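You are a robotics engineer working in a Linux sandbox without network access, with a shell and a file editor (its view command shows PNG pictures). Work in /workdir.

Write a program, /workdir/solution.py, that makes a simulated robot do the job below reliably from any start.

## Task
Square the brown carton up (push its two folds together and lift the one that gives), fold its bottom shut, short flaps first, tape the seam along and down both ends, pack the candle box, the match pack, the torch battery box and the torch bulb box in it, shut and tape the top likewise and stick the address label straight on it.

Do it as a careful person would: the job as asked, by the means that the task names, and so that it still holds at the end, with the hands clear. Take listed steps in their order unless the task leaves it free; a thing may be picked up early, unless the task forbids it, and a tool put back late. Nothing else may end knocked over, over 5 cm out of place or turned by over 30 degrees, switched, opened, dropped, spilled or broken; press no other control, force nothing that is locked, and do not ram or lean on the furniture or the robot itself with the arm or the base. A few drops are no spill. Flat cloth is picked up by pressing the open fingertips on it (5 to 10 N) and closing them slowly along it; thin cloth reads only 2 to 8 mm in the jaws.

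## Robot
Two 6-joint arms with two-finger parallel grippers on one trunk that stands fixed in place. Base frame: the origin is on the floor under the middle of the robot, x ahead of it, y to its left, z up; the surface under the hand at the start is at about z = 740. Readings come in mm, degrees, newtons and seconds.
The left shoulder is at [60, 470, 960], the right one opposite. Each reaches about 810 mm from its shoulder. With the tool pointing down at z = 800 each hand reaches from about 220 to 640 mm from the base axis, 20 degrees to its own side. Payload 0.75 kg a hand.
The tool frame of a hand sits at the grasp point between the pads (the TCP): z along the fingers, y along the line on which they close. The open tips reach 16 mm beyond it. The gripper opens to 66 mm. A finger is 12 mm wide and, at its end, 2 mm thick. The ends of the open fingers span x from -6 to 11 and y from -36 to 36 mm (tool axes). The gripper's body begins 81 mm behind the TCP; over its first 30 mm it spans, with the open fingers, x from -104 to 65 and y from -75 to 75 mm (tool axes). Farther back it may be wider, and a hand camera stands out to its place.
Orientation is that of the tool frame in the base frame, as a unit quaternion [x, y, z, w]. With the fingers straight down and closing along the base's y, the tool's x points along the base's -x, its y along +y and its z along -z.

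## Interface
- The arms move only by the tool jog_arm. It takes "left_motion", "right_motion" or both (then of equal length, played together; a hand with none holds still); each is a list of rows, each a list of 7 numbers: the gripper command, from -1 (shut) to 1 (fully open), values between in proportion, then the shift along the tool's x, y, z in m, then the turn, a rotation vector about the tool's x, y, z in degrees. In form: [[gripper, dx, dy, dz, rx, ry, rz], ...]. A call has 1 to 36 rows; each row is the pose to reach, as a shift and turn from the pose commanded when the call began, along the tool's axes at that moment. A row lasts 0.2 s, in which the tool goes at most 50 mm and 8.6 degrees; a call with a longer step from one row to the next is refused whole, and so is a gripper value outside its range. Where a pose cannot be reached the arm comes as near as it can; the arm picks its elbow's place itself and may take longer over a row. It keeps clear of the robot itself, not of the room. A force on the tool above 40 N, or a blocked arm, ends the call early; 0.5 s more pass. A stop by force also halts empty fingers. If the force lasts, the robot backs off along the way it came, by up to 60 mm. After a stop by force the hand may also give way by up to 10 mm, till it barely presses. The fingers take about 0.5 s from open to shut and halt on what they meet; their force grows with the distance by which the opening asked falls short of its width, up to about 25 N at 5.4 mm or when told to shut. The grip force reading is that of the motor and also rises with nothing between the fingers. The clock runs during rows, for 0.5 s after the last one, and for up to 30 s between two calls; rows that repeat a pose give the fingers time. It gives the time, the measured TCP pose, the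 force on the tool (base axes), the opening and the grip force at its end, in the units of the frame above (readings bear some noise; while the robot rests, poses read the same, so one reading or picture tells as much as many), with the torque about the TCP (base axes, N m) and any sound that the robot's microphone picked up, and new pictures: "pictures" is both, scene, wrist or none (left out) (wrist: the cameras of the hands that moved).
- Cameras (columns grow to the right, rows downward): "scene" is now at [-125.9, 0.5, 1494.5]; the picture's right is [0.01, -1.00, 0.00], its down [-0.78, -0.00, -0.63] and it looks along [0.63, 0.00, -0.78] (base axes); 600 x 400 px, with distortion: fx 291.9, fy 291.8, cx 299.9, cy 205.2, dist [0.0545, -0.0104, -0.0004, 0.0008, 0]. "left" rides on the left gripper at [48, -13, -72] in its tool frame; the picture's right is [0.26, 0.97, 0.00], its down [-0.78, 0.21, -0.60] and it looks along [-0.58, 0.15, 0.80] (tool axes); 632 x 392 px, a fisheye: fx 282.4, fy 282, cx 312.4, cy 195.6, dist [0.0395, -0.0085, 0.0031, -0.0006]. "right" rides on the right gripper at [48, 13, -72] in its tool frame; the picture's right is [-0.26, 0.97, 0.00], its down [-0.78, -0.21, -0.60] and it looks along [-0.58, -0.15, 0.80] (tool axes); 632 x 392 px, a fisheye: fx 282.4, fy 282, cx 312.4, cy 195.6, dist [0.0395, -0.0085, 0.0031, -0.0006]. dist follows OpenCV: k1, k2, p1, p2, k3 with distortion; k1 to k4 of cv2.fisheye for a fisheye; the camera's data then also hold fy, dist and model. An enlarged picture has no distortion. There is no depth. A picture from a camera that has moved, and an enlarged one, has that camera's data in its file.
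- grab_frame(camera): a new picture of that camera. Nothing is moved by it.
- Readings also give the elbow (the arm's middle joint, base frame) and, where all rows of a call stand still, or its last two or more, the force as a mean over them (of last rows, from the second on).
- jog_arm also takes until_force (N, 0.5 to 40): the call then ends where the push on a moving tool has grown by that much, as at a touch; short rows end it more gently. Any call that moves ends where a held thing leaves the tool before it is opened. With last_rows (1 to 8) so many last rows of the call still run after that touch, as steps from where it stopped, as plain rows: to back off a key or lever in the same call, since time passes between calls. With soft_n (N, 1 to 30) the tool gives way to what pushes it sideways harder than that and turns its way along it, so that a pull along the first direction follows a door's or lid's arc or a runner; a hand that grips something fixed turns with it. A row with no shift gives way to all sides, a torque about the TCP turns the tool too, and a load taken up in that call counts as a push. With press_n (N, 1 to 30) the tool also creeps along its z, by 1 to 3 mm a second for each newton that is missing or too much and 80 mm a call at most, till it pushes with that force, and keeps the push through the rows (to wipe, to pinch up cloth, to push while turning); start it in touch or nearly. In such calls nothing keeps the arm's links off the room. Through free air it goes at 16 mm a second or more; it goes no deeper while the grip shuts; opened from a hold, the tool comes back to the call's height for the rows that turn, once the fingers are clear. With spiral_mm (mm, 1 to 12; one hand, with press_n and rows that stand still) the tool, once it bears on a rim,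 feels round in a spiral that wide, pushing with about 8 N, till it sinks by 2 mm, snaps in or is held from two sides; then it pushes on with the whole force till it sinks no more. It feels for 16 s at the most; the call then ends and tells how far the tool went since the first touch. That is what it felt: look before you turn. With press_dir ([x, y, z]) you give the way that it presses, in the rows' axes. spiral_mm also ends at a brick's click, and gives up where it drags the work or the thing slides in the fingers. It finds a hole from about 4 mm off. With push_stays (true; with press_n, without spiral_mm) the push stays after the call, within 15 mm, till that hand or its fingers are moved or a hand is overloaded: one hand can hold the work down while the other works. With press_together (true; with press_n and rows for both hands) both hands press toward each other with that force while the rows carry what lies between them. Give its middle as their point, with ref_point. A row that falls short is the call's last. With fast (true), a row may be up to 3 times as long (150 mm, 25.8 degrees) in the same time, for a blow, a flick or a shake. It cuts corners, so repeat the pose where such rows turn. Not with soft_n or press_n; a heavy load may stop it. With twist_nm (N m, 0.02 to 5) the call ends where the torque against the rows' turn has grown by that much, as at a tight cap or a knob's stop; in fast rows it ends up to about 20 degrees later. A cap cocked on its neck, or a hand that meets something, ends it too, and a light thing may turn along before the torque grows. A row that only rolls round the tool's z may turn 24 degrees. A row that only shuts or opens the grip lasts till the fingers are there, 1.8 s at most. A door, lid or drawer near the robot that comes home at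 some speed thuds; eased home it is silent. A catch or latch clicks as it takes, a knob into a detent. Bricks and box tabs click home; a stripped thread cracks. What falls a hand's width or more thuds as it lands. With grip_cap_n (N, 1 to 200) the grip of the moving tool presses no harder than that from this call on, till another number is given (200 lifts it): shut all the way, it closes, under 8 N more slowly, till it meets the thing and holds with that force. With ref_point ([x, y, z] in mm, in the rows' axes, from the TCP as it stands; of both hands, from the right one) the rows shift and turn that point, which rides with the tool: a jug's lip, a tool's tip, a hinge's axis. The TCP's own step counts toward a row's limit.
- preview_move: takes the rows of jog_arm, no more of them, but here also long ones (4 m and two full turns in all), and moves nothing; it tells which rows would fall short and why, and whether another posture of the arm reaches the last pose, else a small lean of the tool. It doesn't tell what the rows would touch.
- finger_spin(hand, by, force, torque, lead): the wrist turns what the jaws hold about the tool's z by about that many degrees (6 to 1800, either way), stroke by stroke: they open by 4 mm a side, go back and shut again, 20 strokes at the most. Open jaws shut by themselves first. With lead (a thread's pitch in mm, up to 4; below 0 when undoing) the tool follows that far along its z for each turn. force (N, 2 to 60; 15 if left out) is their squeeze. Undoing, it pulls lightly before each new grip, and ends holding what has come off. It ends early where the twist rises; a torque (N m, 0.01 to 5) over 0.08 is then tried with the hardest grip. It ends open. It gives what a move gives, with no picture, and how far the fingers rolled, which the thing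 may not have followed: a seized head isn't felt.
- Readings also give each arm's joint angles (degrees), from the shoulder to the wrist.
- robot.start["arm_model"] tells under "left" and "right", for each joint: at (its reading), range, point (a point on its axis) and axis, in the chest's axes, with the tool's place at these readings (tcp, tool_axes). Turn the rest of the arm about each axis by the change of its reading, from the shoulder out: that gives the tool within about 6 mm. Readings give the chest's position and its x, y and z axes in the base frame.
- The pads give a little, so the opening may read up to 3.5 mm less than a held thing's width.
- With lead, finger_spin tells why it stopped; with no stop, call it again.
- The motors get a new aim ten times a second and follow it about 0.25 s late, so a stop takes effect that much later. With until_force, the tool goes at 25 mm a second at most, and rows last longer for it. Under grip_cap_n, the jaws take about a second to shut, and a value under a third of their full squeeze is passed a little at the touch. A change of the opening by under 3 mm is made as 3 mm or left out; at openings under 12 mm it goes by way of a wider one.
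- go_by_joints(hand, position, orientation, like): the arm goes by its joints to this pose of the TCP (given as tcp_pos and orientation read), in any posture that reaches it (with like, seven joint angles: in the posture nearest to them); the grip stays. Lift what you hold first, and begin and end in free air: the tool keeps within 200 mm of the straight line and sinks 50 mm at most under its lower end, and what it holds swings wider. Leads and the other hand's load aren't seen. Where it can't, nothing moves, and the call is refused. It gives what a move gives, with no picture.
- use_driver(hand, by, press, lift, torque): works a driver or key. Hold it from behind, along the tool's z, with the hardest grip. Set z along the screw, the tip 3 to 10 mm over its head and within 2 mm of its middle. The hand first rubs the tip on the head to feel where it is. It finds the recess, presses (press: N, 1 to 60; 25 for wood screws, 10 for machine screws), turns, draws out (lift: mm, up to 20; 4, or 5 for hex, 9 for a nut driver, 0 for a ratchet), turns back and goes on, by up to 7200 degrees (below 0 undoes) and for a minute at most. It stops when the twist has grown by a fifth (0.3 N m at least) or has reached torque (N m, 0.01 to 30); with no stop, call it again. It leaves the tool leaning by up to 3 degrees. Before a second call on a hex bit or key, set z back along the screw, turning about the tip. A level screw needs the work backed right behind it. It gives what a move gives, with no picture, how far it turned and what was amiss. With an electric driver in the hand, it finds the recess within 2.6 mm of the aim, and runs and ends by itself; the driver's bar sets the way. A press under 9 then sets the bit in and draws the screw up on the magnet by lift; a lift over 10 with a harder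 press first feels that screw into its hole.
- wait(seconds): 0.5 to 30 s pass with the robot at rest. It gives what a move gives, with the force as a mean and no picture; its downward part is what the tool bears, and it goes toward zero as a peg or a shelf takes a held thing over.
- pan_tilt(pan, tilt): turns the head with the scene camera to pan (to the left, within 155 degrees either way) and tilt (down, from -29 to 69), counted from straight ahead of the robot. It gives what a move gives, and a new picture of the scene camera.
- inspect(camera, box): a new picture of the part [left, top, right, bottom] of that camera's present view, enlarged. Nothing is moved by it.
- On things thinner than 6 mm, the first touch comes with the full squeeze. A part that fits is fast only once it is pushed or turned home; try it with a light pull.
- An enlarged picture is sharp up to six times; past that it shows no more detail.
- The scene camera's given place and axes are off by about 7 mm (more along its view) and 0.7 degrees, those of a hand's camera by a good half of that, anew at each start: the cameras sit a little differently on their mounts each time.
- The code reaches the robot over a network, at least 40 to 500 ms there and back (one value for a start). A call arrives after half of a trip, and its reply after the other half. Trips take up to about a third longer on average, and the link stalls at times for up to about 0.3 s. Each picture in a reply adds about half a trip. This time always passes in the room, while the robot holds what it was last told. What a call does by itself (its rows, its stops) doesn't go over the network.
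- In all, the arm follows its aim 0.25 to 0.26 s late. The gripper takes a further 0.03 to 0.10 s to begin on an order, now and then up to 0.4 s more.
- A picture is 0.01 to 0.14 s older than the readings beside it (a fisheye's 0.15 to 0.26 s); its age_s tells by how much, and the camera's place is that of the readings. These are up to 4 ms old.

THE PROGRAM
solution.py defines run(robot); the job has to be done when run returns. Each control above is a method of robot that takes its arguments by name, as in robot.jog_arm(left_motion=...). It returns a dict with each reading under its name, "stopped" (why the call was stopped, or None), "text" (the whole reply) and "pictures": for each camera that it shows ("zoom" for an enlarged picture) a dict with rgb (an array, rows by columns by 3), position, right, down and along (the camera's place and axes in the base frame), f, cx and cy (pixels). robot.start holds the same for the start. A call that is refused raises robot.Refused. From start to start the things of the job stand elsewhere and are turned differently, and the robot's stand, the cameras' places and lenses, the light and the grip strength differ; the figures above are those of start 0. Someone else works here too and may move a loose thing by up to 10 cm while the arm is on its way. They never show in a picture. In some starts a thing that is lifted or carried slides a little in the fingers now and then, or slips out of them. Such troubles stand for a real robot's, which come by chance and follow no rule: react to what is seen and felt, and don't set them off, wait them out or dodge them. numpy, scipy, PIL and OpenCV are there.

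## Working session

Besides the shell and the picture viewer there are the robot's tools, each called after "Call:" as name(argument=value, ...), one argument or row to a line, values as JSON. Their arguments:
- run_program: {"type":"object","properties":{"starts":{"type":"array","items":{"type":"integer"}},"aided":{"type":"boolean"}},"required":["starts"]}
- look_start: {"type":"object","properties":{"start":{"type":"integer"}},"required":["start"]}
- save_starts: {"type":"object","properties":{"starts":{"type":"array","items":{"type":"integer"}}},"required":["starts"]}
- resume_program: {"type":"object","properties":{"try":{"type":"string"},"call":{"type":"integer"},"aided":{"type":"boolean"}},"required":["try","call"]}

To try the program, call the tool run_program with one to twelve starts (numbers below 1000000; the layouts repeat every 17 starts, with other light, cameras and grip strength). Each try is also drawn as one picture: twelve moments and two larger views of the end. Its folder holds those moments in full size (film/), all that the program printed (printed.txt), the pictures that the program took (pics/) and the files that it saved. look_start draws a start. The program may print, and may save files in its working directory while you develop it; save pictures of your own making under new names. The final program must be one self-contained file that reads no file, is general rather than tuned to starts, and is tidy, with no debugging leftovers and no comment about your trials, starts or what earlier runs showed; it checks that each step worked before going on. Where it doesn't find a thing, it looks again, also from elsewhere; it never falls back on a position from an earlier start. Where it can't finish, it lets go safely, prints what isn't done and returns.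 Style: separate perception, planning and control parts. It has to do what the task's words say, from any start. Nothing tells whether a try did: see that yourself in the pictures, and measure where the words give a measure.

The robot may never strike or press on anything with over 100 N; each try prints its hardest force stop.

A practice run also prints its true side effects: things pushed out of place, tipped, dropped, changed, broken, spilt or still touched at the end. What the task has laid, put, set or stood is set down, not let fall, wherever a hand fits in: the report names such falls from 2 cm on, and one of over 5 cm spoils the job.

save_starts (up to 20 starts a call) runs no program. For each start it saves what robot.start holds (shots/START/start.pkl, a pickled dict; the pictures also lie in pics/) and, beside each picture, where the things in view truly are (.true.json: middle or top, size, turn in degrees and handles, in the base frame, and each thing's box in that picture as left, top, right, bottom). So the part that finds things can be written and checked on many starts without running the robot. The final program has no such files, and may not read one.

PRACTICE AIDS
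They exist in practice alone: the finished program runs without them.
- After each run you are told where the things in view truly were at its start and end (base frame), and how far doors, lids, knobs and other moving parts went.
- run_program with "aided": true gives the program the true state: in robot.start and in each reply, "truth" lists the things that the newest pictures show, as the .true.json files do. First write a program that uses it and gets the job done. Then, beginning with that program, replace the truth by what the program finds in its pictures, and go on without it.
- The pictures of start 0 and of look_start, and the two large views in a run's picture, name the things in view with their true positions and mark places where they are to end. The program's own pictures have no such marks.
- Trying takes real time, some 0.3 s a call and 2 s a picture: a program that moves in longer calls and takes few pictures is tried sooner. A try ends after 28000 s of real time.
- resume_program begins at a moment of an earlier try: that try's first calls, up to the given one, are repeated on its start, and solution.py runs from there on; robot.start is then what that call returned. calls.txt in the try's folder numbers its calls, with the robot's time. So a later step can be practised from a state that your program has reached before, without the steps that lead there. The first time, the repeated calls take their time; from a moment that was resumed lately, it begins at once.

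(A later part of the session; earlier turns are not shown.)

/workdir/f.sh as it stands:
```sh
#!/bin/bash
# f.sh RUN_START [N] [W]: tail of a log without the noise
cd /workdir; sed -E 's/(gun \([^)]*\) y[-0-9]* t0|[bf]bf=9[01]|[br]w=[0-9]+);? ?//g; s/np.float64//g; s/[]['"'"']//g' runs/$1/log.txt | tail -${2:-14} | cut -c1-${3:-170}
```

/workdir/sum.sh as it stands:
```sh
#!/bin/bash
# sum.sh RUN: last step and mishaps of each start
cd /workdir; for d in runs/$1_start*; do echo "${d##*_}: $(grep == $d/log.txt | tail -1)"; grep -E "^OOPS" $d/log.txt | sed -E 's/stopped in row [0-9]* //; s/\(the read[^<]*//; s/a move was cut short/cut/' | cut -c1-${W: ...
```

Call:
run_program(
  starts=[17,18,19,22,23,24,25,26,27,29,30,31],
  aided=true,
)

```text
start 17: the program ran to its end; ended at 1730 s after 996 calls; force stops 0; side effects: none; picture: runs/105_start17/film.png
truly, at the start (base frame, mm): brown carton middle [440.0, -270.0, 742.0], turned -90.0 degrees; candle box middle [425.0, 94.0, 758.0], turned 14.0 degrees; brown carton inside top [396.0, -270.0, 823.0], turned -90.0 degrees; match pack middle [310.0, 14.0, 755.0], turned 174.0 degrees; torch battery box middle [329.0, 131.0, 755.0], turned 153.0 degrees; torch bulb box middle [465.0, -98.0, 757.0], turned 85.0 degrees; address label middle [535.0, 50.0, 815.0], turned -90.0 degrees; brown carton left bottom flap middle [353.0, -235.0, 748.0], turned to 0.0 degrees (shut 90.0, open 0.0); brown carton front bottom flap middle [349.0, -270.0, 742.0], turned to 0.0 degrees (shut 90.0, open 0.0); label feeder middle [561.0, 50.0, 777.0], turned -90.0 degrees; brown carton left wall middle [440.0, -235.0, 748.0], turned to 2.0 degrees (shut 90.0, open 0.0); brown carton left top flap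 middle [528.0, -235.0, 748.0], turned to 0.0 degrees (shut 90.0, open 0.0); brown carton back bottom flap middle [349.0, -430.0, 751.0], turned to 0.0 degrees (shut 90.0, open 0.0); brown carton front top flap middle [531.0, -270.0, 742.0], turned to 0.0 degrees (shut 90.0, open 0.0); brown carton back wall middle [440.0, -430.0, 751.0], turned to 178.0 degrees (shut 90.0, open 0.0); brown carton back top flap middle [532.0, -430.0, 751.0], turned to 0.0 degrees (shut 90.0, open 0.0)
truly, at the end (base frame, mm): brown carton middle [411.0, -128.0, 792.0], turned -44.0 degrees; candle box middle [362.0, -211.0, 764.0], turned -44.0 degrees; brown carton inside top [354.0, -187.0, 748.0], turned -44.0 degrees; match pack middle [333.0, -216.0, 795.0], turned 131.0 degrees; torch battery box middle [379.0, -158.0, 797.0], turned 136.0 degrees; torch bulb box middle [358.0, -141.0, 763.0], turned 136.0 degrees; address label middle [369.0, -165.0, 845.0], turned -134.0 degrees; red tape gun middle [454.0, -671.0, 769.0], turned 0.0 degrees; brown carton right top flap middle [409.0, -240.0, 839.0], turned to 90.0 degrees (shut 90.0, open 0.0); brown carton back top flap middle [325.0, -217.0, 843.0], turned to 90.2 degrees (shut 90.0, open 0.0); brown carton right wall middle [438.0, -268.0, 792.0], turned to 90.0 degrees (shut 90.0, open 0.0); brown carton back wall middle [297.0, -246.0, 792.0], turned to 90.0 degrees (shut 90.0, open 0.0); brown carton front top flap middle [382.0, -158.0, 843.0], turned to 90.3 degrees (shut 90.0, open 0.0); brown carton back bottom flap middle [325.0, -217.0, 742.0], turned to 90.0 degrees (shut 90.0, open 0.0); brown carton left top flap middle [299.0, -135.0, 839.0], turned to 90.0 degrees (shut 90.0, open 0.0)
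truly, parts that move: brown carton left bottom flap turns from 90 (shut) to 0 (open) degrees: 0 at the start, 0 to 153.4 on the way, 89.7 at the end; brown carton front bottom flap turns from 90 (shut) to 0 (open) degrees: 0 at the start, -2.2 to 90.4 on the way, 90 at the end; brown carton left wall turns from 90 (shut) to 0 (open) degrees: 2 at the start, 2 to 135 on the way, 90 at the end; brown carton left top flap turns from 90 (shut) to 0 (open) degrees: 0 at the start, 0 to 152.4 on the way, 90 at the end; brown carton back bottom flap turns from 90 (shut) to 0 (open) degrees: 0 at the start, -10.4 to 90.4 on the way, 90 at the end; brown carton front top flap turns from 90 (shut) to 0 (open) degrees: 0 at the start, -73.1 to 90.4 on the way, 90.3 at the end; brown carton back wall turns from 90 (shut) to 0 (open) degrees: 178 at the start, 45 to 178 on the way, 90 at the end; brown carton back top flap turns from 90 (shut) to 0 (open) degrees: 0 at the start, -78.7 to 90.3 on the way, 90.2 at the end

start 18: the program ran to its end; ended at 1102 s after 578 calls; force stops 0; side effects: none; picture: runs/105_start18/film.png
truly, at the start (base frame, mm): candle box middle [346.0, 26.0, 758.0], turned -110.0 degrees; brown carton inside top [394.0, -208.0, 823.0], turned -86.0 degrees; match pack middle [483.0, 26.0, 755.0], turned -123.0 degrees; torch battery box middle [379.0, 230.0, 755.0], turned -41.0 degrees; torch bulb box middle [573.0, 69.0, 757.0], turned 169.0 degrees; address label middle [517.0, 196.0, 815.0], turned -67.0 degrees; brown carton front bottom flap middle [347.0, -211.0, 742.0], turned to 0.0 degrees (shut 90.0, open 0.0); brown carton left bottom flap middle [348.0, -176.0, 748.0], turned to 0.0 degrees (shut 90.0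, open 0.0); brown carton back bottom flap middle [359.0, -370.0, 751.0], turned to 0.0 degrees (shut 90.0, open 0.0); brown carton left wall middle [436.0, -169.0, 748.0], turned to 2.0 degrees (shut 90.0, open 0.0); brown carton back wall middle [450.0, -364.0, 751.0], turned to 178.0 degrees (shut 90.0, open 0.0); brown carton left top flap middle [523.0, -163.0, 748.0], turned to 0.0 degrees (shut 90.0, open 0.0); brown carton front top flap middle [529.0, -198.0, 742.0], turned to 0.0 degrees (shut 90.0, open 0.0); brown carton back top flap middle [541.0, -357.0, 751.0], turned to 0.0 degrees (shut 90.0, open 0.0)
truly, at the end (base frame, mm): brown carton middle [408.0, -130.0, 792.0], turned -44.0 degrees; candle box middle [318.0, 381.0, 758.0], turned 102.0 degrees; brown carton inside top [351.0, -189.0, 748.0], turned -44.0 degrees; match pack middle [462.0, 382.0, 755.0], turned -102.0 degrees; torch battery box middle [379.0, 230.0, 755.0], turned -41.0 degrees; torch bulb box middle [277.0, 97.0, 760.0], turned -65.0 degrees; address label middle [517.0, 196.0, 815.0], turned -67.0 degrees; brown carton back top flap middle [275.0, -266.0, 874.0], turned to -40.8 degrees (shut 90.0, open 0.0); brown carton right top flap middle [432.0, -267.0, 880.0], turned to 4.9 degrees (shut 90.0, open 0.0); brown carton right wall middle [435.0, -269.0, 792.0], turned to 90.3 degrees (shut 90.0, open 0.0); red tape gun middle [557.0, -584.0, 769.0], turned -2.0 degrees; brown carton back wall middle [294.0, -247.0, 792.0], turned to 89.7 degrees (shut 90.0, open 0.0); label feeder middle [541.0, 206.0, 777.0], turned -67.0 degrees; brown carton right bottom flap middle [406.0, -241.0, 746.0], turned to 90.0 degrees (shut 90.0, open 0.0); brown carton back bottom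 flap middle [322.0, -218.0, 742.0], turned to 90.3 degrees (shut 90.0, open 0.0); brown carton left top flap middle [266.0, -107.0, 880.0], turned to -0.0 degrees (shut 90.0, open 0.0)
truly, parts that move: brown carton front bottom flap turns from 90 (shut) to 0 (open) degrees: 0 at the start, -4.3 to 90.4 on the way, 90.3 at the end; brown carton left bottom flap turns from 90 (shut) to 0 (open) degrees: 0 at the start, 0 to 154.7 on the way, 90 at the end; brown carton back bottom flap turns from 90 (shut) to 0 (open) degrees: 0 at the start, -7.8 to 90.4 on the way, 90.3 at the end; brown carton left wall turns from 90 (shut) to 0 (open) degrees: 2 at the start, 2 to 135 on the way, 90.3 at the end; brown carton back wall turns from 90 (shut) to 0 (open) degrees: 178 at the start, 45 to 178 on the way, 89.7 at the end; brown carton left top flap turns from 90 (shut) to 0 (open) degrees: 0 at the start, 0 to 0 on the way, -0 at the end; brown carton front top flap turns from 90 (shut) to 0 (open) degrees: 0 at the start, -74.6 to 5 on the way, -37.9 at the end; brown carton back top flap turns from 90 (shut) to 0 (open) degrees: 0 at the start, -77.6 to 2.9 on the way, -40.8 at the end

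start 19: the program ran to its end; ended at 357 s after 181 calls; force stops 0; side effects: gp carton right bottom is still touched; picture: runs/105_start19/film.png
truly, at the start (base frame, mm): brown carton middle [360.0, -188.0, 742.0], turned -84.0 degrees; candle box middle [331.0, 35.0, 758.0], turned -82.0 degrees; brown carton inside top [316.0, -192.0, 823.0], turned -84.0 degrees; match pack middle [423.0, 274.0, 755.0], turned 151.0 degrees; torch battery box middle [394.0, 131.0, 755.0], turned -91.0 degrees; torch bulb box middle [554.0, -68.0, 757.0], turned -68.0 degrees; address label middle [572.0, 160.0, 815.0], turned -67.0 degrees; brown carton left wall middle [357.0, -153.0, 748.0], turned to 2.0 degrees (shut 90.0, open 0.0); brown carton left top flap middle [444.0, -144.0, 748.0], turned to 0.0 degrees (shut 90.0, open 0.0); brown carton front top flap middle [451.0, -178.0, 742.0], turned to 0.0 degrees (shut 90.0, open 0.0); brown carton left bottom flap middle [270.0, -162.0, 748.0], turned to 0.0 degrees (shut 90.0, open 0.0); brown carton front bottom flap middle [270.0, -197.0, 742.0], turned to 0.0 degrees (shut 90.0, open 0.0); brown carton back wall middle [377.0, -347.0, 751.0], turned to 178.0 degrees (shut 90.0, open 0.0); brown carton back top flap middle [468.0, -337.0, 751.0], turned to 0.0 degrees (shut 90.0, open 0.0); brown carton back bottom flap middle [286.0, -356.0, 751.0], turned to 0.0 degrees (shut 90.0, open 0.0); label feeder middle [596.0, 170.0, 777.0], turned -67.0 degrees
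truly, at the end (base frame, mm): brown carton middle [340.0, -458.0, 769.0], turned -97.0 degrees; candle box middle [324.0, 378.0, 758.0], turned -80.0 degrees; match pack middle [423.0, 274.0, 755.0], turned 151.0 degrees; torch battery box middle [394.0, 131.0, 755.0], turned -92.0 degrees; torch bulb box middle [287.0, 107.0, 757.0], turned -20.0 degrees; address label middle [572.0, 160.0, 815.0], turned -67.0 degrees; brown carton back bottom flap middle [206.0, -464.0, 900.0], turned to 0.0 degrees (shut 90.0, open 0.0); brown carton back wall middle [293.0, -475.0, 925.0], turned to 97.3 degrees (shut 90.0, open 0.0); brown carton back top flap middle [380.0, -485.0, 950.0], turned to 0.1 degrees (shut 90.0, open 0.0); brown carton right bottom flap middle [219.0, -572.0, 821.0], turned to 0.0 degrees (shut 90.0, open 0.0); brown carton left bottom flap middle [247.0, -340.0, 825.0], turned to 0.0 degrees (shut 90.0, open 0.0); brown carton left wall middle [330.0, -350.0, 849.0], turned to 82.7 degrees (shut 90.0, open 0.0); brown carton right top flap middle [386.0, -592.0, 869.0], turned to 0.0 degrees (shut 90.0, open 0.0); brown carton front bottom flap middle [253.0, -447.0, 745.0], turned to 0.6 degrees (shut 90.0, open 0.0); brown carton left top flap middle [414.0, -360.0, 873.0], turned to 0.0 degrees (shut 90.0, open 0.0); brown carton front top flap middle [427.0, -468.0, 795.0], turned to 1.4 degrees (shut 90.0, open 0.0)
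truly, parts that move: brown carton left wall turns from 90 (shut) to 0 (open) degrees: 2 at the start, 2 to 135 on the way, 82.7 at the end; brown carton left top flap turns from 90 (shut) to 0 (open) degrees: 0 at the start, 0 to 0 on the way, 0 at the end; brown carton front top flap turns from 90 (shut) to 0 (open) degrees: 0 at the start, 0 to 2.7 on the way, 1.4 at the end; brown carton left bottom flap turns from 90 (shut) to 0 (open) degrees: 0 at the start, 0 to 0 on the way, 0 at the end; brown carton front bottom flap turns from 90 (shut) to 0 (open) degrees: 0 at the start, 0 to 0.6 on the way, 0.6 at the end; brown carton back wall turns from 90 (shut) to 0 (open) degrees: 178 at the start, 45 to 178 on the way, 97.3 at the end; brown carton back top flap turns from 90 (shut) to 0 (open) degrees: 0 at the start, 0 to 0.1 on the way, 0.1 at the end; brown carton back bottom flap turns from 90 (shut) to 0 (open) degrees: 0 at the start, 0 to 0 on the way, 0 at the end

start 22: the program ran to its end; ended at 78 s after 39 calls; force stops 0; side effects: none; picture: runs/105_start22/film.png
truly, at the start (base frame, mm): brown carton middle [467.0, -233.0, 742.0], turned -89.0 degrees; candle box middle [348.0, -15.0, 758.0], turned 25.0 degrees; brown carton inside top [422.0, -233.0, 823.0], turned -89.0 degrees; match pack middle [288.0, 164.0, 755.0], turned -177.0 degrees; torch battery box middle [387.0, 97.0, 755.0], turned 178.0 degrees; torch bulb box middle [458.0, -49.0, 757.0], turned -45.0 degrees; address label middle [506.0, 84.0, 815.0], turned -74.0 degrees; label feeder middle [531.0, 91.0, 777.0], turned -74.0 degrees; brown carton left bottom flap middle [379.0, -199.0, 748.0], turned to 0.0 degrees (shut 90.0, open 0.0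); brown carton front bottom flap middle [375.0, -234.0, 742.0], turned to 0.0 degrees (shut 90.0, open 0.0); brown carton left wall middle [466.0, -198.0, 748.0], turned to 2.0 degrees (shut 90.0, open 0.0); brown carton back bottom flap middle [377.0, -394.0, 751.0], turned to 0.0 degrees (shut 90.0, open 0.0); brown carton back wall middle [469.0, -393.0, 751.0], turned to 178.0 degrees (shut 90.0, open 0.0); brown carton left top flap middle [554.0, -197.0, 748.0], turned to 0.0 degrees (shut 90.0, open 0.0); brown carton front top flap middle [558.0, -232.0, 742.0], turned to 0.0 degrees (shut 90.0, open 0.0); brown carton back top flap middle [560.0, -392.0, 751.0], turned to 0.0 degrees (shut 90.0, open 0.0)
truly, at the end (base frame, mm): brown carton middle [467.0, -233.0, 742.0], turned -89.0 degrees; candle box middle [348.0, -15.0, 758.0], turned 25.0 degrees; brown carton inside top [422.0, -233.0, 823.0], turned -89.0 degrees; match pack middle [288.0, 164.0, 755.0], turned -177.0 degrees; torch battery box middle [387.0, 97.0, 755.0], turned 178.0 degrees; torch bulb box middle [458.0, -49.0, 757.0], turned -45.0 degrees; address label middle [506.0, 84.0, 815.0], turned -74.0 degrees; red tape gun middle [425.0, -583.0, 769.0], turned 20.0 degrees; brown carton back bottom flap middle [377.0, -394.0, 751.0], turned to 0.0 degrees (shut 90.0, open 0.0); brown carton back wall middle [469.0, -393.0, 751.0], turned to 178.0 degrees (shut 90.0, open 0.0); brown carton back top flap middle [560.0, -392.0, 751.0], turned to 0.0 degrees (shut 90.0, open 0.0); brown carton front bottom flap middle [375.0, -234.0, 742.0], turned to 0.0 degrees (shut 90.0, open 0.0); brown carton left bottom flap middle [379.0, -199.0, 748.0], turned to 0.0 degrees (shut 90.0,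 open 0.0)
truly, parts that move: brown carton left bottom flap turns from 90 (shut) to 0 (open) degrees: 0 at the start, 0 to 0 on the way, 0 at the end; brown carton front bottom flap turns from 90 (shut) to 0 (open) degrees: 0 at the start, 0 to 0 on the way, 0 at the end; brown carton left wall turns from 90 (shut) to 0 (open) degrees: 2 at the start, 2 to 2 on the way, 2 at the end; brown carton back bottom flap turns from 90 (shut) to 0 (open) degrees: 0 at the start, 0 to 0 on the way, 0 at the end; brown carton back wall turns from 90 (shut) to 0 (open) degrees: 178 at the start, 178 to 178 on the way, 178 at the end; brown carton left top flap turns from 90 (shut) to 0 (open) degrees: 0 at the start, 0 to 0 on the way, 0 at the end; brown carton front top flap turns from 90 (shut) to 0 (open) degrees: 0 at the start, 0 to 0 on the way, 0 at the end; brown carton back top flap turns from 90 (shut) to 0 (open) degrees: 0 at the start, 0 to 0 on the way, 0 at the end

start 23: the program ran to its end; ended at 610 s after 403 calls; force stops 4, the hardest at 40 N; side effects: none; picture: runs/105_start23/film.png
truly, at the start (base frame, mm): brown carton middle [509.0, -241.0, 742.0], turned -87.0 degrees; candle box middle [404.0, -17.0, 758.0], turned 93.0 degrees; brown carton inside top [465.0, -243.0, 823.0], turned -87.0 degrees; match pack middle [381.0, 86.0, 755.0], turned -55.0 degrees; torch battery box middle [506.0, 161.0, 755.0], turned 106.0 degrees; torch bulb box middle [572.0, -1.0, 757.0], turned 60.0 degrees; address label middle [612.0, 142.0, 815.0], turned -96.0 degrees; brown carton left bottom flap middle [420.0, -210.0, 748.0], turned to 0.0 degrees (shut 90.0, open 0.0); brown carton front bottom flap middle [418.0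, -246.0, 742.0], turned to 0.0 degrees (shut 90.0, open 0.0); brown carton back bottom flap middle [427.0, -405.0, 751.0], turned to 0.0 degrees (shut 90.0, open 0.0); brown carton left wall middle [507.0, -205.0, 748.0], turned to 2.0 degrees (shut 90.0, open 0.0); brown carton back wall middle [518.0, -400.0, 751.0], turned to 178.0 degrees (shut 90.0, open 0.0); brown carton left top flap middle [595.0, -201.0, 748.0], turned to 0.0 degrees (shut 90.0, open 0.0); brown carton front top flap middle [600.0, -236.0, 742.0], turned to 0.0 degrees (shut 90.0, open 0.0); brown carton back top flap middle [609.0, -395.0, 751.0], turned to 0.0 degrees (shut 90.0, open 0.0); label feeder middle [638.0, 140.0, 777.0], turned -96.0 degrees
truly, at the end (base frame, mm): brown carton middle [373.0, -227.0, 871.0], turned -38.0 degrees; candle box middle [558.0, 296.0, 758.0], turned -49.0 degrees; brown carton inside top [424.0, -163.0, 916.0], turned -38.0 degrees; match pack middle [339.0, 319.0, 755.0], turned 92.0 degrees; torch battery box middle [506.0, 161.0, 755.0], turned 106.0 degrees; torch bulb box middle [464.0, 339.0, 757.0], turned -79.0 degrees; address label middle [612.0, 142.0, 815.0], turned -96.0 degrees; red tape gun middle [640.0, -556.0, 767.0], turned 173.0 degrees; brown carton front bottom flap middle [377.0, -223.0, 963.0], turned to 7.2 degrees (shut 90.0, open 0.0); brown carton right bottom flap middle [487.0, -211.0, 915.0], turned to 94.1 degrees (shut 90.0, open 0.0); brown carton right wall middle [518.0, -237.0, 871.0], turned to 87.7 degrees (shut 90.0, open 0.0)
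truly, parts that move: brown carton left bottom flap turns from 90 (shut) to 0 (open) degrees: 0 at the start, 0 to 154.4 on the way, 87.3 at the end; brown carton front bottom flap turns from 90 (shut) to 0 (open) degrees: 0 at the start, -4.7 to 21.7 on the way, 7.2 at the end; brown carton back bottom flap turns from 90 (shut) to 0 (open) degrees: 0 at the start, -10.1 to 90.4 on the way, 53.4 at the end; brown carton left wall turns from 90 (shut) to 0 (open) degrees: 2 at the start, 2 to 135 on the way, 87.7 at the end; brown carton back wall turns from 90 (shut) to 0 (open) degrees: 178 at the start, 45 to 178 on the way, 92.3 at the end; brown carton left top flap turns from 90 (shut) to 0 (open) degrees: 0 at the start, 0 to 0 on the way, 0 at the end; brown carton front top flap turns from 90 (shut) to 0 (open) degrees: 0 at the start, -4.7 to 1.9 on the way, 1.6 at the end; brown carton back top flap turns from 90 (shut) to 0 (open) degrees: 0 at the start, 0 to 4.5 on the way, 1.2 at the end

start 24: the program ran to its end; ended at 1601 s after 982 calls; force stops 0; side effects: none; picture: runs/105_start24/film.png
truly, at the start (base frame, mm): brown carton middle [330.0, -265.0, 742.0], turned -90.0 degrees; candle box middle [289.0, 45.0, 758.0], turned -2.0 degrees; brown carton inside top [285.0, -265.0, 823.0], turned -90.0 degrees; match pack middle [525.0, -58.0, 755.0], turned 92.0 degrees; torch battery box middle [397.0, 58.0, 755.0], turned -83.0 degrees; torch bulb box middle [463.0, 220.0, 757.0], turned -5.0 degrees; address label middle [541.0, 89.0, 815.0], turned -95.0 degrees; brown carton back top flap middle [420.0, -426.0, 751.0], turned to 0.0 degrees (shut 90.0, open 0.0); brown carton back wall middle [328.0, -425.0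, 751.0], turned to 178.0 degrees (shut 90.0, open 0.0); brown carton front top flap middle [421.0, -266.0, 742.0], turned to 0.0 degrees (shut 90.0, open 0.0); brown carton left top flap middle [417.0, -231.0, 748.0], turned to 0.0 degrees (shut 90.0, open 0.0); brown carton left wall middle [330.0, -230.0, 748.0], turned to 2.0 degrees (shut 90.0, open 0.0); brown carton back bottom flap middle [237.0, -425.0, 751.0], turned to 0.0 degrees (shut 90.0, open 0.0); brown carton front bottom flap middle [238.0, -265.0, 742.0], turned to 0.0 degrees (shut 90.0, open 0.0); brown carton left bottom flap middle [243.0, -230.0, 748.0], turned to 0.0 degrees (shut 90.0, open 0.0); label feeder middle [566.0, 87.0, 777.0], turned -95.0 degrees
truly, at the end (base frame, mm): brown carton middle [414.0, -128.0, 792.0], turned -43.0 degrees; candle box middle [365.0, -217.0, 764.0], turned -44.0 degrees; brown carton inside top [358.0, -188.0, 748.0], turned -43.0 degrees; match pack middle [343.0, -220.0, 796.0], turned 134.0 degrees; torch battery box middle [385.0, -161.0, 797.0], turned -43.0 degrees; torch bulb box middle [363.0, -146.0, 763.0], turned -43.0 degrees; address label middle [378.0, -170.0, 845.0], turned -133.0 degrees; red tape gun middle [452.0, -625.0, 769.0], turned -6.0 degrees; brown carton right top flap middle [414.0, -243.0, 836.0], turned to 94.1 degrees (shut 90.0, open 0.0); brown carton back top flap middle [334.0, -222.0, 843.0], turned to 90.2 degrees (shut 90.0, open 0.0); brown carton back wall middle [306.0, -251.0, 792.0], turned to 92.3 degrees (shut 90.0, open 0.0); brown carton right wall middle [445.0, -270.0, 792.0], turned to 87.7 degrees (shut 90.0, open 0.0); brown carton front top flap middle [386.0, -158.0, 843.0], turned to 90.3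 degrees (shut 90.0, open 0.0); brown carton back bottom flap middle [334.0, -222.0, 742.0], turned to 90.0 degrees (shut 90.0, open 0.0); brown carton left top flap middle [306.0, -136.0, 839.0], turned to 90.0 degrees (shut 90.0, open 0.0)
truly, parts that move: brown carton back top flap turns from 90 (shut) to 0 (open) degrees: 0 at the start, -79.7 to 90.4 on the way, 90.2 at the end; brown carton back wall turns from 90 (shut) to 0 (open) degrees: 178 at the start, 45 to 178 on the way, 92.3 at the end; brown carton front top flap turns from 90 (shut) to 0 (open) degrees: 0 at the start, -76.6 to 90.3 on the way, 90.3 at the end; brown carton left top flap turns from 90 (shut) to 0 (open) degrees: 0 at the start, 0 to 151.9 on the way, 90 at the end; brown carton left wall turns from 90 (shut) to 0 (open) degrees: 2 at the start, 2 to 135 on the way, 87.7 at the end; brown carton back bottom flap turns from 90 (shut) to 0 (open) degrees: 0 at the start, -9.8 to 90.4 on the way, 90 at the end; brown carton front bottom flap turns from 90 (shut) to 0 (open) degrees: 0 at the start, -4 to 90.3 on the way, 90 at the end; brown carton left bottom flap turns from 90 (shut) to 0 (open) degrees: 0 at the start, 0 to 153.3 on the way, 89.7 at the end

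start 25: the program ran to its end; ended at 1647 s after 979 calls; force stops 0; side effects: none; picture: runs/105_start25/film.png
truly, at the start (base frame, mm): brown carton middle [386.0, -202.0, 742.0], turned -76.0 degrees; candle box middle [552.0, -28.0, 758.0], turned 83.0 degrees; brown carton inside top [342.0, -213.0, 823.0], turned -76.0 degrees; match pack middle [333.0, -21.0, 755.0], turned -117.0 degrees; torch battery box middle [332.0, 80.0, 755.0], turned 147.0 degrees; torch bulb box middle [379.0, 204.0, 757.0], turned -61.0 degrees; address label middle [518.0, 92.0, 815.0], turned -68.0 degrees; brown carton back top flap middle [513.0, -335.0, 751.0], turned to 0.0 degrees (shut 90.0, open 0.0); brown carton back wall middle [425.0, -357.0, 751.0], turned to 178.0 degrees (shut 90.0, open 0.0); brown carton front top flap middle [474.0, -180.0, 742.0], turned to 0.0 degrees (shut 90.0, open 0.0); brown carton back bottom flap middle [336.0, -379.0, 751.0], turned to 0.0 degrees (shut 90.0, open 0.0); brown carton left top flap middle [462.0, -146.0, 748.0], turned to 0.0 degrees (shut 90.0, open 0.0); brown carton left wall middle [377.0, -168.0, 748.0], turned to 2.0 degrees (shut 90.0, open 0.0); brown carton front bottom flap middle [297.0, -224.0, 742.0], turned to 0.0 degrees (shut 90.0, open 0.0); brown carton left bottom flap middle [292.0, -189.0, 748.0], turned to 0.0 degrees (shut 90.0, open 0.0); label feeder middle [542.0, 101.0, 777.0], turned -68.0 degrees
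truly, at the end (base frame, mm): brown carton middle [415.0, -130.0, 792.0], turned -41.0 degrees; candle box middle [368.0, -218.0, 764.0], turned 139.0 degrees; brown carton inside top [361.0, -192.0, 748.0], turned -41.0 degrees; match pack middle [344.0, -220.0, 795.0], turned -44.0 degrees; torch battery box middle [389.0, -160.0, 796.0], turned 139.0 degrees; torch bulb box middle [362.0, -140.0, 764.0], turned -41.0 degrees; address label middle [381.0, -169.0, 845.0], turned -129.0 degrees; brown carton right top flap middle [419.0, -241.0, 837.0], turned to 92.7 degrees (shut 90.0, open 0.0); brown carton back top flap middle [334.0, -223.0, 843.0], turned to 90.4 degrees (shut 90.0, open 0.0); brown carton back wall middle [308.0, -253.0, 792.0], turned to 89.8 degrees (shut 90.0, open 0.0); brown carton right wall middle [450.0, -268.0, 792.0], turned to 90.2 degrees (shut 90.0, open 0.0); red tape gun middle [572.0, -653.0, 769.0], turned -14.0 degrees; brown carton front top flap middle [388.0, -161.0, 843.0], turned to 90.4 degrees (shut 90.0, open 0.0); brown carton back bottom flap middle [334.0, -223.0, 742.0], turned to 90.0 degrees (shut 90.0, open 0.0); brown carton left top flap middle [303.0, -142.0, 838.0], turned to 91.7 degrees (shut 90.0, open 0.0); label feeder middle [542.0, 101.0, 777.0], turned -68.0 degrees
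truly, parts that move: brown carton back top flap turns from 90 (shut) to 0 (open) degrees: 0 at the start, -79.4 to 90.5 on the way, 90.4 at the end; brown carton back wall turns from 90 (shut) to 0 (open) degrees: 178 at the start, 45 to 178 on the way, 89.8 at the end; brown carton front top flap turns from 90 (shut) to 0 (open) degrees: 0 at the start, -77.3 to 90.5 on the way, 90.4 at the end; brown carton back bottom flap turns from 90 (shut) to 0 (open) degrees: 0 at the start, -9.4 to 90.5 on the way, 90 at the end; brown carton left top flap turns from 90 (shut) to 0 (open) degrees: 0 at the start, -0.1 to 150.7 on the way, 91.7 at the end; brown carton left wall turns from 90 (shut) to 0 (open) degrees: 2 at the start, 2 to 135 on the way, 90.2 at the end; brown carton front bottom flap turns from 90 (shut) to 0 (open) degrees: 0 at the start, -5.4 to 90.5 on the way, 90 at the end; brown carton left bottom flap turns from 90 (shut) to 0 (open) degrees: 0 at the start, 0 to 155.8 on the way, 89.7 at the end

start 26: the program ran to its end; ended at 1312 s after 808 calls; force stops 0; side effects: none; picture: runs/105_start26/film.png
truly, at the start (base frame, mm): brown carton middle [440.0, -270.0, 742.0], turned -90.0 degrees; candle box middle [365.0, -85.0, 758.0], turned -88.0 degrees; brown carton inside top [395.0, -270.0, 823.0], turned -90.0 degrees; match pack middle [333.0, 119.0, 755.0], turned 178.0 degrees; torch battery box middle [444.0, 150.0, 755.0], turned 180.0 degrees; torch bulb box middle [498.0, -119.0, 757.0], turned 83.0 degrees; address label middle [535.0, 50.0, 815.0], turned -90.0 degrees; brown carton left bottom flap middle [353.0, -235.0, 748.0], turned to 0.0 degrees (shut 90.0, open 0.0); brown carton front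 bottom flap middle [349.0, -270.0, 742.0], turned to 0.0 degrees (shut 90.0, open 0.0); brown carton left wall middle [440.0, -235.0, 748.0], turned to 2.0 degrees (shut 90.0, open 0.0); brown carton back bottom flap middle [349.0, -430.0, 751.0], turned to 0.0 degrees (shut 90.0, open 0.0); brown carton back wall middle [440.0, -430.0, 751.0], turned to 178.0 degrees (shut 90.0, open 0.0); brown carton left top flap middle [527.0, -235.0, 748.0], turned to 0.0 degrees (shut 90.0, open 0.0); brown carton front top flap middle [531.0, -270.0, 742.0], turned to 0.0 degrees (shut 90.0, open 0.0); brown carton back top flap middle [531.0, -430.0, 751.0], turned to 0.0 degrees (shut 90.0, open 0.0); label feeder middle [561.0, 50.0, 777.0], turned -90.0 degrees
truly, at the end (base frame, mm): brown carton middle [392.0, -143.0, 792.0], turned -41.0 degrees; candle box middle [349.0, -229.0, 764.0], turned -42.0 degrees; brown carton inside top [339.0, -205.0, 748.0], turned -41.0 degrees; match pack middle [321.0, -235.0, 795.0], turned 139.0 degrees; torch battery box middle [365.0, -174.0, 797.0], turned 140.0 degrees; address label middle [535.0, 50.0, 815.0], turned -90.0 degrees; brown carton left top flap middle [285.0, -156.0, 840.0], turned to 88.8 degrees (shut 90.0, open 0.0); brown carton front top flap middle [371.0, -167.0, 868.0], turned to 51.8 degrees (shut 90.0, open 0.0); brown carton back top flap middle [312.0, -246.0, 867.0], turned to 53.4 degrees (shut 90.0, open 0.0); brown carton left wall middle [253.0, -131.0, 792.0], turned to 87.6 degrees (shut 90.0, open 0.0); brown carton left bottom flap middle [285.0, -156.0, 745.0], turned to 89.7 degrees (shut 90.0, open 0.0); brown carton right top flap middle [398.0, -258.0, 837.0], turned to 92.6 degrees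 (shut 90.0, open 0.0); brown carton back wall middle [291.0, -271.0, 792.0], turned to 92.4 degrees (shut 90.0, open 0.0); brown carton front bottom flap middle [366.0, -174.0, 742.0], turned to 90.0 degrees (shut 90.0, open 0.0); brown carton back bottom flap middle [317.0, -240.0, 742.0], turned to 90.0 degrees (shut 90.0, open 0.0); brown carton right wall middle [430.0, -283.0, 792.0], turned to 87.6 degrees (shut 90.0, open 0.0)
truly, parts that move: brown carton left bottom flap turns from 90 (shut) to 0 (open) degrees: 0 at the start, 0 to 154.9 on the way, 89.7 at the end; brown carton front bottom flap turns from 90 (shut) to 0 (open) degrees: 0 at the start, -2.9 to 90.3 on the way, 90 at the end; brown carton left wall turns from 90 (shut) to 0 (open) degrees: 2 at the start, 2 to 135 on the way, 87.6 at the end; brown carton back bottom flap turns from 90 (shut) to 0 (open) degrees: 0 at the start, -8.7 to 90.3 on the way, 90 at the end; brown carton back wall turns from 90 (shut) to 0 (open) degrees: 178 at the start, 45 to 178 on the way, 92.4 at the end; brown carton left top flap turns from 90 (shut) to 0 (open) degrees: 0 at the start, 0 to 154.2 on the way, 88.8 at the end; brown carton front top flap turns from 90 (shut) to 0 (open) degrees: 0 at the start, -76.2 to 90.3 on the way, 51.8 at the end; brown carton back top flap turns from 90 (shut) to 0 (open) degrees: 0 at the start, -79.6 to 90.4 on the way, 53.4 at the end

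start 27: the program ran to its end; ended at 2031 s after 1190 calls; force stops 3, the hardest at 40 N; side effects: none; picture: runs/105_start27/film.png
truly, at the start (base frame, mm): brown carton middle [394.0, -195.0, 742.0], turned -96.0 degrees; candle box middle [416.0, 52.0, 758.0], turned -49.0 degrees; brown carton inside top [349.0, -190.0, 823.0], turned -96.0 degrees; match pack middle [328.0, 184.0, 755.0], turned 82.0 degrees; torch battery box middle [498.0, 296.0, 755.0], turned -171.0 degrees; torch bulb box middle [551.0, 32.0, 757.0], turned 94.0 degrees; address label middle [558.0, 155.0, 815.0], turned -82.0 degrees; brown carton left wall middle [398.0, -160.0, 748.0], turned to 2.0 degrees (shut 90.0, open 0.0); brown carton left bottom flap middle [311.0, -151.0, 748.0], turned to 0.0 degrees (shut 90.0, open 0.0); brown carton front bottom flap middle [303.0, -185.0, 742.0], turned to 0.0 degrees (shut 90.0, open 0.0); brown carton left top flap middle [484.0, -170.0, 748.0], turned to 0.0 degrees (shut 90.0, open 0.0); brown carton front top flap middle [485.0, -205.0, 742.0], turned to 0.0 degrees (shut 90.0, open 0.0); brown carton back wall middle [376.0, -354.0, 751.0], turned to 178.0 degrees (shut 90.0, open 0.0); brown carton back bottom flap middle [285.0, -344.0, 751.0], turned to 0.0 degrees (shut 90.0, open 0.0); label feeder middle [584.0, 158.0, 777.0], turned -82.0 degrees; brown carton back top flap middle [467.0, -364.0, 751.0], turned to 0.0 degrees (shut 90.0, open 0.0)
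truly, at the end (base frame, mm): brown carton middle [377.0, -109.0, 792.0], turned -46.0 degrees; candle box middle [327.0, -190.0, 764.0], turned -45.0 degrees; brown carton inside top [318.0, -166.0, 748.0], turned -46.0 degrees; match pack middle [301.0, -194.0, 795.0], turned 130.0 degrees; torch battery box middle [348.0, -140.0, 797.0], turned 135.0 degrees; torch bulb box middle [326.0, -120.0, 763.0], turned 135.0 degrees; address label middle [335.0, -143.0, 845.0], turned -136.0 degrees; red tape gun middle [463.0, -608.0, 769.0], turned -17.0 degrees; brown carton right top flap middle [372.0, -223.0, 838.0], turned to 92.3 degrees (shut 90.0, open 0.0); brown carton right wall middle [400.0, -251.0, 792.0], turned to 88.9 degrees (shut 90.0, open 0.0); brown carton back top flap middle [290.0, -197.0, 843.0], turned to 90.3 degrees (shut 90.0, open 0.0); brown carton back wall middle [261.0, -225.0, 792.0], turned to 91.1 degrees (shut 90.0, open 0.0); label feeder middle [584.0, 158.0, 777.0], turned -82.0 degrees; brown carton front top flap middle [348.0, -138.0, 843.0], turned to 90.3 degrees (shut 90.0, open 0.0); brown carton back bottom flap middle [290.0, -197.0, 742.0], turned to 90.0 degrees (shut 90.0, open 0.0)
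truly, parts that move: brown carton left wall turns from 90 (shut) to 0 (open) degrees: 2 at the start, 2 to 135 on the way, 88.9 at the end; brown carton left bottom flap turns from 90 (shut) to 0 (open) degrees: 0 at the start, 0 to 150.4 on the way, 89.7 at the end; brown carton front bottom flap turns from 90 (shut) to 0 (open) degrees: 0 at the start, -2.7 to 90.4 on the way, 90 at the end; brown carton left top flap turns from 90 (shut) to 0 (open) degrees: 0 at the start, 0 to 154 on the way, 90.3 at the end; brown carton front top flap turns from 90 (shut) to 0 (open) degrees: 0 at the start, -74.6 to 90.4 on the way, 90.3 at the end; brown carton back wall turns from 90 (shut) to 0 (open) degrees: 178 at the start, 45 to 178 on the way, 91.1 at the end; brown carton back bottom flap turns from 90 (shut) to 0 (open) degrees: 0 at the start, -8.3 to 90.3 on the way, 90 at the end; brown carton back top flap turns from 90 (shut) to 0 (open) degrees: 0 at the start, -75.7 to 90.4 on the way, 90.3 at the end

start 29: the program ran to its end; ended at 1773 s after 1008 calls; force stops 0; side effects: none; picture: runs/105_start29/film.png
truly, at the start (base frame, mm): brown carton middle [402.0, -144.0, 742.0], turned -60.0 degrees; candle box middle [418.0, 69.0, 758.0], turned 112.0 degrees; brown carton inside top [363.0, -166.0, 823.0], turned -60.0 degrees; match pack middle [393.0, 349.0, 755.0], turned 137.0 degrees; torch battery box middle [331.0, 168.0, 755.0], turned 157.0 degrees; torch bulb box middle [561.0, 84.0, 757.0], turned -10.0 degrees; address label middle [504.0, 223.0, 815.0], turned -83.0 degrees; label feeder middle [530.0, 226.0, 777.0], turned -83.0 degrees; brown carton left bottom flap middle [309.0, -157.0, 748.0], turned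 to 0.0 degrees (shut 90.0, open 0.0); brown carton front bottom flap middle [323.0, -189.0, 742.0], turned to 0.0 degrees (shut 90.0, open 0.0); brown carton left wall middle [385.0, -114.0, 748.0], turned to 2.0 degrees (shut 90.0, open 0.0); brown carton left top flap middle [461.0, -70.0, 748.0], turned to 0.0 degrees (shut 90.0, open 0.0); brown carton front top flap middle [481.0, -99.0, 742.0], turned to 0.0 degrees (shut 90.0, open 0.0); brown carton back bottom flap middle [402.0, -328.0, 751.0], turned to 0.0 degrees (shut 90.0, open 0.0); brown carton back wall middle [482.0, -283.0, 751.0], turned to 178.0 degrees (shut 90.0, open 0.0); brown carton back top flap middle [561.0, -237.0, 751.0], turned to 0.0 degrees (shut 90.0, open 0.0)
truly, at the end (base frame, mm): brown carton middle [411.0, -134.0, 792.0], turned -44.0 degrees; candle box middle [362.0, -221.0, 764.0], turned 136.0 degrees; brown carton inside top [354.0, -193.0, 748.0], turned -44.0 degrees; match pack middle [338.0, -225.0, 796.0], turned 133.0 degrees; torch battery box middle [384.0, -163.0, 797.0], turned 136.0 degrees; torch bulb box middle [360.0, -149.0, 763.0], turned -43.0 degrees; address label middle [372.0, -171.0, 845.0], turned -134.0 degrees; red tape gun middle [530.0, -536.0, 769.0], turned -1.0 degrees; brown carton right top flap middle [410.0, -249.0, 837.0], turned to 92.5 degrees (shut 90.0, open 0.0); brown carton back top flap middle [330.0, -227.0, 843.0], turned to 90.2 degrees (shut 90.0, open 0.0); brown carton right wall middle [441.0, -276.0, 792.0], turned to 87.6 degrees (shut 90.0, open 0.0); brown carton back wall middle [302.0, -256.0, 792.0], turned to 92.4 degrees (shut 90.0, open 0.0); label feeder middle [530.0, 226.0, 777.0], turned -83.0 degrees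; brown carton front top flap middle [383.0, -163.0, 843.0], turned to 90.3 degrees (shut 90.0, open 0.0); brown carton back bottom flap middle [330.0, -227.0, 742.0], turned to 90.0 degrees (shut 90.0, open 0.0); brown carton left top flap middle [303.0, -141.0, 839.0], turned to 90.0 degrees (shut 90.0, open 0.0)
truly, parts that move: brown carton left bottom flap turns from 90 (shut) to 0 (open) degrees: 0 at the start, 0 to 153 on the way, 89.7 at the end; brown carton front bottom flap turns from 90 (shut) to 0 (open) degrees: 0 at the start, -2.9 to 90.3 on the way, 90 at the end; brown carton left wall turns from 90 (shut) to 0 (open) degrees: 2 at the start, 2 to 135 on the way, 87.6 at the end; brown carton left top flap turns from 90 (shut) to 0 (open) degrees: 0 at the start, 0 to 151.6 on the way, 90 at the end; brown carton front top flap turns from 90 (shut) to 0 (open) degrees: 0 at the start, -79.1 to 90.3 on the way, 90.3 at the end; brown carton back bottom flap turns from 90 (shut) to 0 (open) degrees: 0 at the start, -8.1 to 90.4 on the way, 90 at the end; brown carton back wall turns from 90 (shut) to 0 (open) degrees: 178 at the start, 45 to 178 on the way, 92.4 at the end; brown carton back top flap turns from 90 (shut) to 0 (open) degrees: 0 at the start, -80.1 to 90.4 on the way, 90.2 at the end

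start 30: the program ran to its end; ended at 1087 s after 571 calls; force stops 0; side effects: none; picture: runs/105_start30/film.png
truly, at the start (base frame, mm): candle box middle [315.0, -85.0, 758.0], turned -88.0 degrees; brown carton inside top [345.0, -270.0, 823.0], turned -90.0 degrees; match pack middle [348.0, 0.0, 755.0], turned 2.0 degrees; torch battery box middle [366.0, 112.0, 755.0], turned -55.0 degrees; torch bulb box middle [538.0, -49.0, 757.0], turned 79.0 degrees; address label middle [485.0, 50.0, 815.0], turned -90.0 degrees; brown carton back wall middle [390.0, -430.0, 751.0], turned to 178.0 degrees (shut 90.0, open 0.0); brown carton left wall middle [390.0, -235.0, 748.0], turned to 2.0 degrees (shut 90.0, open 0.0); brown carton back top flap middle [481.0, -430.0, 751.0], turned to 0.0 degrees (shut 90.0, open 0.0); brown carton front top flap middle [481.0, -270.0, 742.0], turned to 0.0 degrees (shut 90.0, open 0.0); brown carton left top flap middle [477.0, -235.0, 748.0], turned to 0.0 degrees (shut 90.0, open 0.0); brown carton back bottom flap middle [299.0, -430.0, 751.0], turned to 0.0 degrees (shut 90.0, open 0.0); brown carton front bottom flap middle [299.0, -270.0, 742.0], turned to 0.0 degrees (shut 90.0, open 0.0); brown carton left bottom flap middle [303.0, -235.0, 748.0], turned to 0.0 degrees (shut 90.0, open 0.0); red tape gun middle [404.0, -663.0, 769.0], turned 5.0 degrees; carton leaflet middle [789.0, -350.0, 873.0], turned -90.0 degrees
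truly, at the end (base frame, mm): brown carton middle [418.0, -134.0, 792.0], turned -44.0 degrees; candle box middle [519.0, 214.0, 758.0], turned -90.0 degrees; match pack middle [402.0, 276.0, 755.0], turned 61.0 degrees; torch battery box middle [282.0, 278.0, 755.0], turned -131.0 degrees; torch bulb box middle [517.0, 297.0, 757.0], turned -80.0 degrees; address label middle [486.0, 51.0, 815.0], turned -89.0 degrees; brown carton back top flap middle [289.0, -275.0, 873.0], turned to -41.6 degrees (shut 90.0, open 0.0); brown carton right top flap middle [447.0, -276.0, 880.0], turned to -0.2 degrees (shut 90.0, open 0.0); red tape gun middle [406.0, -661.0, 769.0], turned 5.0 degrees; brown carton back wall middle [308.0, -255.0, 792.0], turned to 92.0 degrees (shut 90.0, open 0.0); brown carton right wall middle [447.0, -276.0, 792.0], turned to 88.0 degrees (shut 90.0, open 0.0); brown carton right bottom flap middle [417.0, -249.0, 746.0], turned to 90.0 degrees (shut 90.0, open 0.0); brown carton back bottom flap middle [336.0, -226.0, 742.0], turned to 90.2 degrees (shut 90.0, open 0.0); brown carton left top flap middle [279.0, -113.0, 880.0], turned to -0.0 degrees (shut 90.0, open 0.0); brown carton front top flap middle [437.0, -116.0, 874.0], turned to -39.8 degrees (shut 90.0, open 0.0)
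truly, parts that move: brown carton back wall turns from 90 (shut) to 0 (open) degrees: 178 at the start, 45 to 178 on the way, 92 at the end; brown carton left wall turns from 90 (shut) to 0 (open) degrees: 2 at the start, 2 to 135 on the way, 88 at the end; brown carton back top flap turns from 90 (shut) to 0 (open) degrees: 0 at the start, -79.1 to 4.5 on the way, -41.6 at the end; brown carton front top flap turns from 90 (shut) to 0 (open) degrees: 0 at the start, -78.6 to 4.4 on the way, -39.8 at the end; brown carton left top flap turns from 90 (shut) to 0 (open) degrees: 0 at the start, 0 to 0 on the way, -0 at the end; brown carton back bottom flap turns from 90 (shut) to 0 (open) degrees: 0 at the start, -9.6 to 90.4 on the way, 90.2 at the end; brown carton front bottom flap turns from 90 (shut) to 0 (open) degrees: 0 at the start, -3.4 to 90.4 on the way, 90.2 at the end; brown carton left bottom flap turns from 90 (shut) to 0 (open) degrees: 0 at the start, 0 to 154.7 on the way, 89.9 at the end

start 31: the program ran to its end; ended at 79 s after 38 calls; force stops 0; side effects: none; picture: runs/105_start31/film.png
truly, at the start (base frame, mm): brown carton middle [490.0, -270.0, 742.0], turned -90.0 degrees; candle box middle [500.0, -91.0, 758.0], turned 80.0 degrees; brown carton inside top [445.0, -270.0, 823.0], turned -90.0 degrees; match pack middle [443.0, 4.0, 755.0], turned -116.0 degrees; torch battery box middle [432.0, 182.0, 755.0], turned -18.0 degrees; torch bulb box middle [651.0, -103.0, 757.0], turned 76.0 degrees; address label middle [585.0, 50.0, 815.0], turned -90.0 degrees; brown carton back bottom flap middle [399.0, -430.0, 751.0], turned to 0.0 degrees (shut 90.0, open 0.0); brown carton back wall middle [490.0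, -430.0, 751.0], turned to 178.0 degrees (shut 90.0, open 0.0); brown carton front bottom flap middle [399.0, -270.0, 742.0], turned to 0.0 degrees (shut 90.0, open 0.0); brown carton left bottom flap middle [403.0, -235.0, 748.0], turned to 0.0 degrees (shut 90.0, open 0.0); brown carton back top flap middle [581.0, -430.0, 751.0], turned to 0.0 degrees (shut 90.0, open 0.0); brown carton left wall middle [490.0, -235.0, 748.0], turned to 2.0 degrees (shut 90.0, open 0.0); brown carton front top flap middle [581.0, -270.0, 742.0], turned to 0.0 degrees (shut 90.0, open 0.0); brown carton left top flap middle [577.0, -235.0, 748.0], turned to 0.0 degrees (shut 90.0, open 0.0); label feeder middle [611.0, 50.0, 777.0], turned -90.0 degrees
truly, at the end (base frame, mm): brown carton middle [490.0, -270.0, 742.0], turned -90.0 degrees; candle box middle [500.0, -91.0, 758.0], turned 80.0 degrees; brown carton inside top [445.0, -270.0, 823.0], turned -90.0 degrees; match pack middle [443.0, 4.0, 755.0], turned -116.0 degrees; torch battery box middle [432.0, 182.0, 755.0], turned -18.0 degrees; torch bulb box middle [651.0, -103.0, 757.0], turned 76.0 degrees; address label middle [585.0, 50.0, 815.0], turned -90.0 degrees; brown carton back bottom flap middle [399.0, -430.0, 751.0], turned to 0.0 degrees (shut 90.0, open 0.0); brown carton back wall middle [490.0, -430.0, 751.0], turned to 178.0 degrees (shut 90.0, open 0.0); red tape gun middle [504.0, -663.0, 769.0], turned 5.0 degrees; brown carton back top flap middle [581.0, -430.0, 751.0], turned to 0.0 degrees (shut 90.0, open 0.0); brown carton front bottom flap middle [399.0, -270.0, 742.0], turned to 0.0 degrees (shut 90.0, open 0.0); brown carton left bottom flap middle [403.0, -235.0, 748.0], turned to 0.0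 degrees (shut 90.0, open 0.0); brown carton left wall middle [490.0, -235.0, 748.0], turned to 2.0 degrees (shut 90.0, open 0.0)
truly, parts that move: brown carton back bottom flap turns from 90 (shut) to 0 (open) degrees: 0 at the start, 0 to 0 on the way, 0 at the end; brown carton back wall turns from 90 (shut) to 0 (open) degrees: 178 at the start, 178 to 178 on the way, 178 at the end; brown carton front bottom flap turns from 90 (shut) to 0 (open) degrees: 0 at the start, 0 to 0 on the way, 0 at the end; brown carton left bottom flap turns from 90 (shut) to 0 (open) degrees: 0 at the start, 0 to 0 on the way, 0 at the end; brown carton back top flap turns from 90 (shut) to 0 (open) degrees: 0 at the start, 0 to 0 on the way, 0 at the end; brown carton left wall turns from 90 (shut) to 0 (open) degrees: 2 at the start, 2 to 2 on the way, 2 at the end; brown carton front top flap turns from 90 (shut) to 0 (open) degrees: 0 at the start, 0 to 0 on the way, 0 at the end; brown carton left top flap turns from 90 (shut) to 0 (open) degrees: 0 at the start, 0 to 0 on the way, 0 at the end
```

```bash
cd /workdir; W=135 ./sum.sh 105 | sed 's/< attempt.*//'; for s in 22 31; do ./f.sh 105_start$s 4 200; done; grep -c settle runs/105_start*/log.txt | sed 's/.*start//; s/.log.txt//' | tr '\n' ' '
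```

```text
start17: == smooth_label @962
OOPS #446 cut: out of reach < go:380 < travel:389 < hold_down:1654 < pinch_corner:1682
OOPS #978 the carton was not found < find:1085 < see_standing:1308 < check_label:2375 
start18: == flare @502
OOPS #536 the torch bulb box was not found < find:1085 < see:1287 < see_box:1292 < transfer:1400
OOPS #556 the torch bulb box was not found < find:1085 < see:1287 < see_box:1292 < take_box:1348
OOPS #576 the torch bulb box was not found < find:1085 < see:1287 < see_box:1292 < take_box:1348
start19: == square_up @168
OOPS #169 cut: out of reach < go:380 < travel:389 < stand_up:1622 
OOPS #174 cut: out of reach < go:380 < travel:389 < stand_up:1622 
OOPS #179 cut: out of reach < go:380 < travel:389 < stand_up:1622 
start22: 
start23: == close_long_flaps @336
OOPS #355 an arm did not get to its place < reach:374 < up_right_wall:2047 < lay_strip:2223 
OOPS #362 an arm did not get to its place < reach:374 < up_right_wall:2047 < lay_strip:2223 
OOPS #371 an arm did not get to its place < reach:374 < up_right_wall:2047 < lay_strip:2223 
OOPS #381 cut: out of reach < go:380 < travel:389 < park:401 < find:1078
OOPS #393 cut: (right hand): the arm was blocked; the commanded pose is now the measu < go:380 < travel:389 < park:401 < close_long_fla
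OOPS #401 cut: (right hand): the arm was blocked; the commanded pose is now the measu < go:380 < travel:389 < park:401 < close_long_fla
start24: == smooth_label @948
OOPS #964 the carton was not found < find:1085 < see_standing:1308 < check_label:2375 
start25: == smooth_label @945
OOPS #961 the carton was not found < find:1085 < see_standing:1308 < check_label:2375 
start26: == fold_short_flaps2 @672
OOPS #711 cut: (left hand): the held thing left the tool; the commanded pose is now t < go:380 < close_long_flaps:1952 < shut_and_tape:
OOPS #778 cut: out of reach < go:380 < lean:436 < press:431 < close_long_flaps:1955
OOPS #806 an arm did not get to its place < reach:374 < come_to_flaps:1783 < pinch_flap:1789 < close_long_flaps:1941
start27: == smooth_label @1156
OOPS #383 cut: out of reach < go:380 < travel:389 < hold_down:1654 < pinch_corner:1682
OOPS #823 the table is not in sight < colour_of_light:629 < look_by_hand:1029 < bare_share:1334 < check_right_wall:2249
OOPS #889 cut: (left hand): force at 40 N < go:380 < lift_off:405 < let_go:1664 < lay_strip:2236
OOPS #893 cut: (left hand): force at 40 N < go:380 < travel:389 < hold_down:1654 < lay_strip:2218
OOPS #941 the roller left the top < along_top:2083 < lay_strip:2224 
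OOPS #950 the roller left the top < along_top:2083 < lay_strip:2224 
OOPS #1172 the carton was not found < find:1085 < see_standing:1308 < check_label:2375 
start29: == smooth_label @974
OOPS #990 the carton was not found < find:1085 < see_standing:1308 < check_label:2375 
start30: == flare @509
OOPS #528 the torch bulb box was not found < find:1085 < see:1287 < see_box:1292 < take_box:1348
OOPS #549 the torch bulb box was not found < find:1085 < see:1287 < see_box:1292 < take_box:1348
OOPS #569 the torch bulb box was not found < find:1085 < see:1287 < see_box:1292 < take_box:1348
start31: 
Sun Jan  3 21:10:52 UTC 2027
  settle left (-7,-3,2,5,0,-7)
calibration 21 0.47 1.8  0.6 -0.   0.2  3.2 -0.7 -8.   0.8  0.2  0.1 -2.2 -1.5 -4.   0.6  0.  -0.1 -1.4 -0.5 -1.7
FAIL Failed(the left fingertips were not seen well enough) < calibrate:1046 < __init__:1275 < <lambda>:2556 < begin:2454 < play:2556
calibration 20 0.4 1.4  0.2 -0.1 -0.4 -1.9 -3.1  1.5  1.7  0.4 -0.  -3.8 -1.  -1.9  1.2 -0.3  0.8 -3.9 -0.4  1.1
FAIL Failed(the left fingertips were not seen well enough) < calibrate:1046 < __init__:1275 < <lambda>:2556 < begin:2454 < play:2556
17:8 18:4 19:1 22:1 23:3 24:10 25:8 26:5 27:9 29:5 30:4 31:0 
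```

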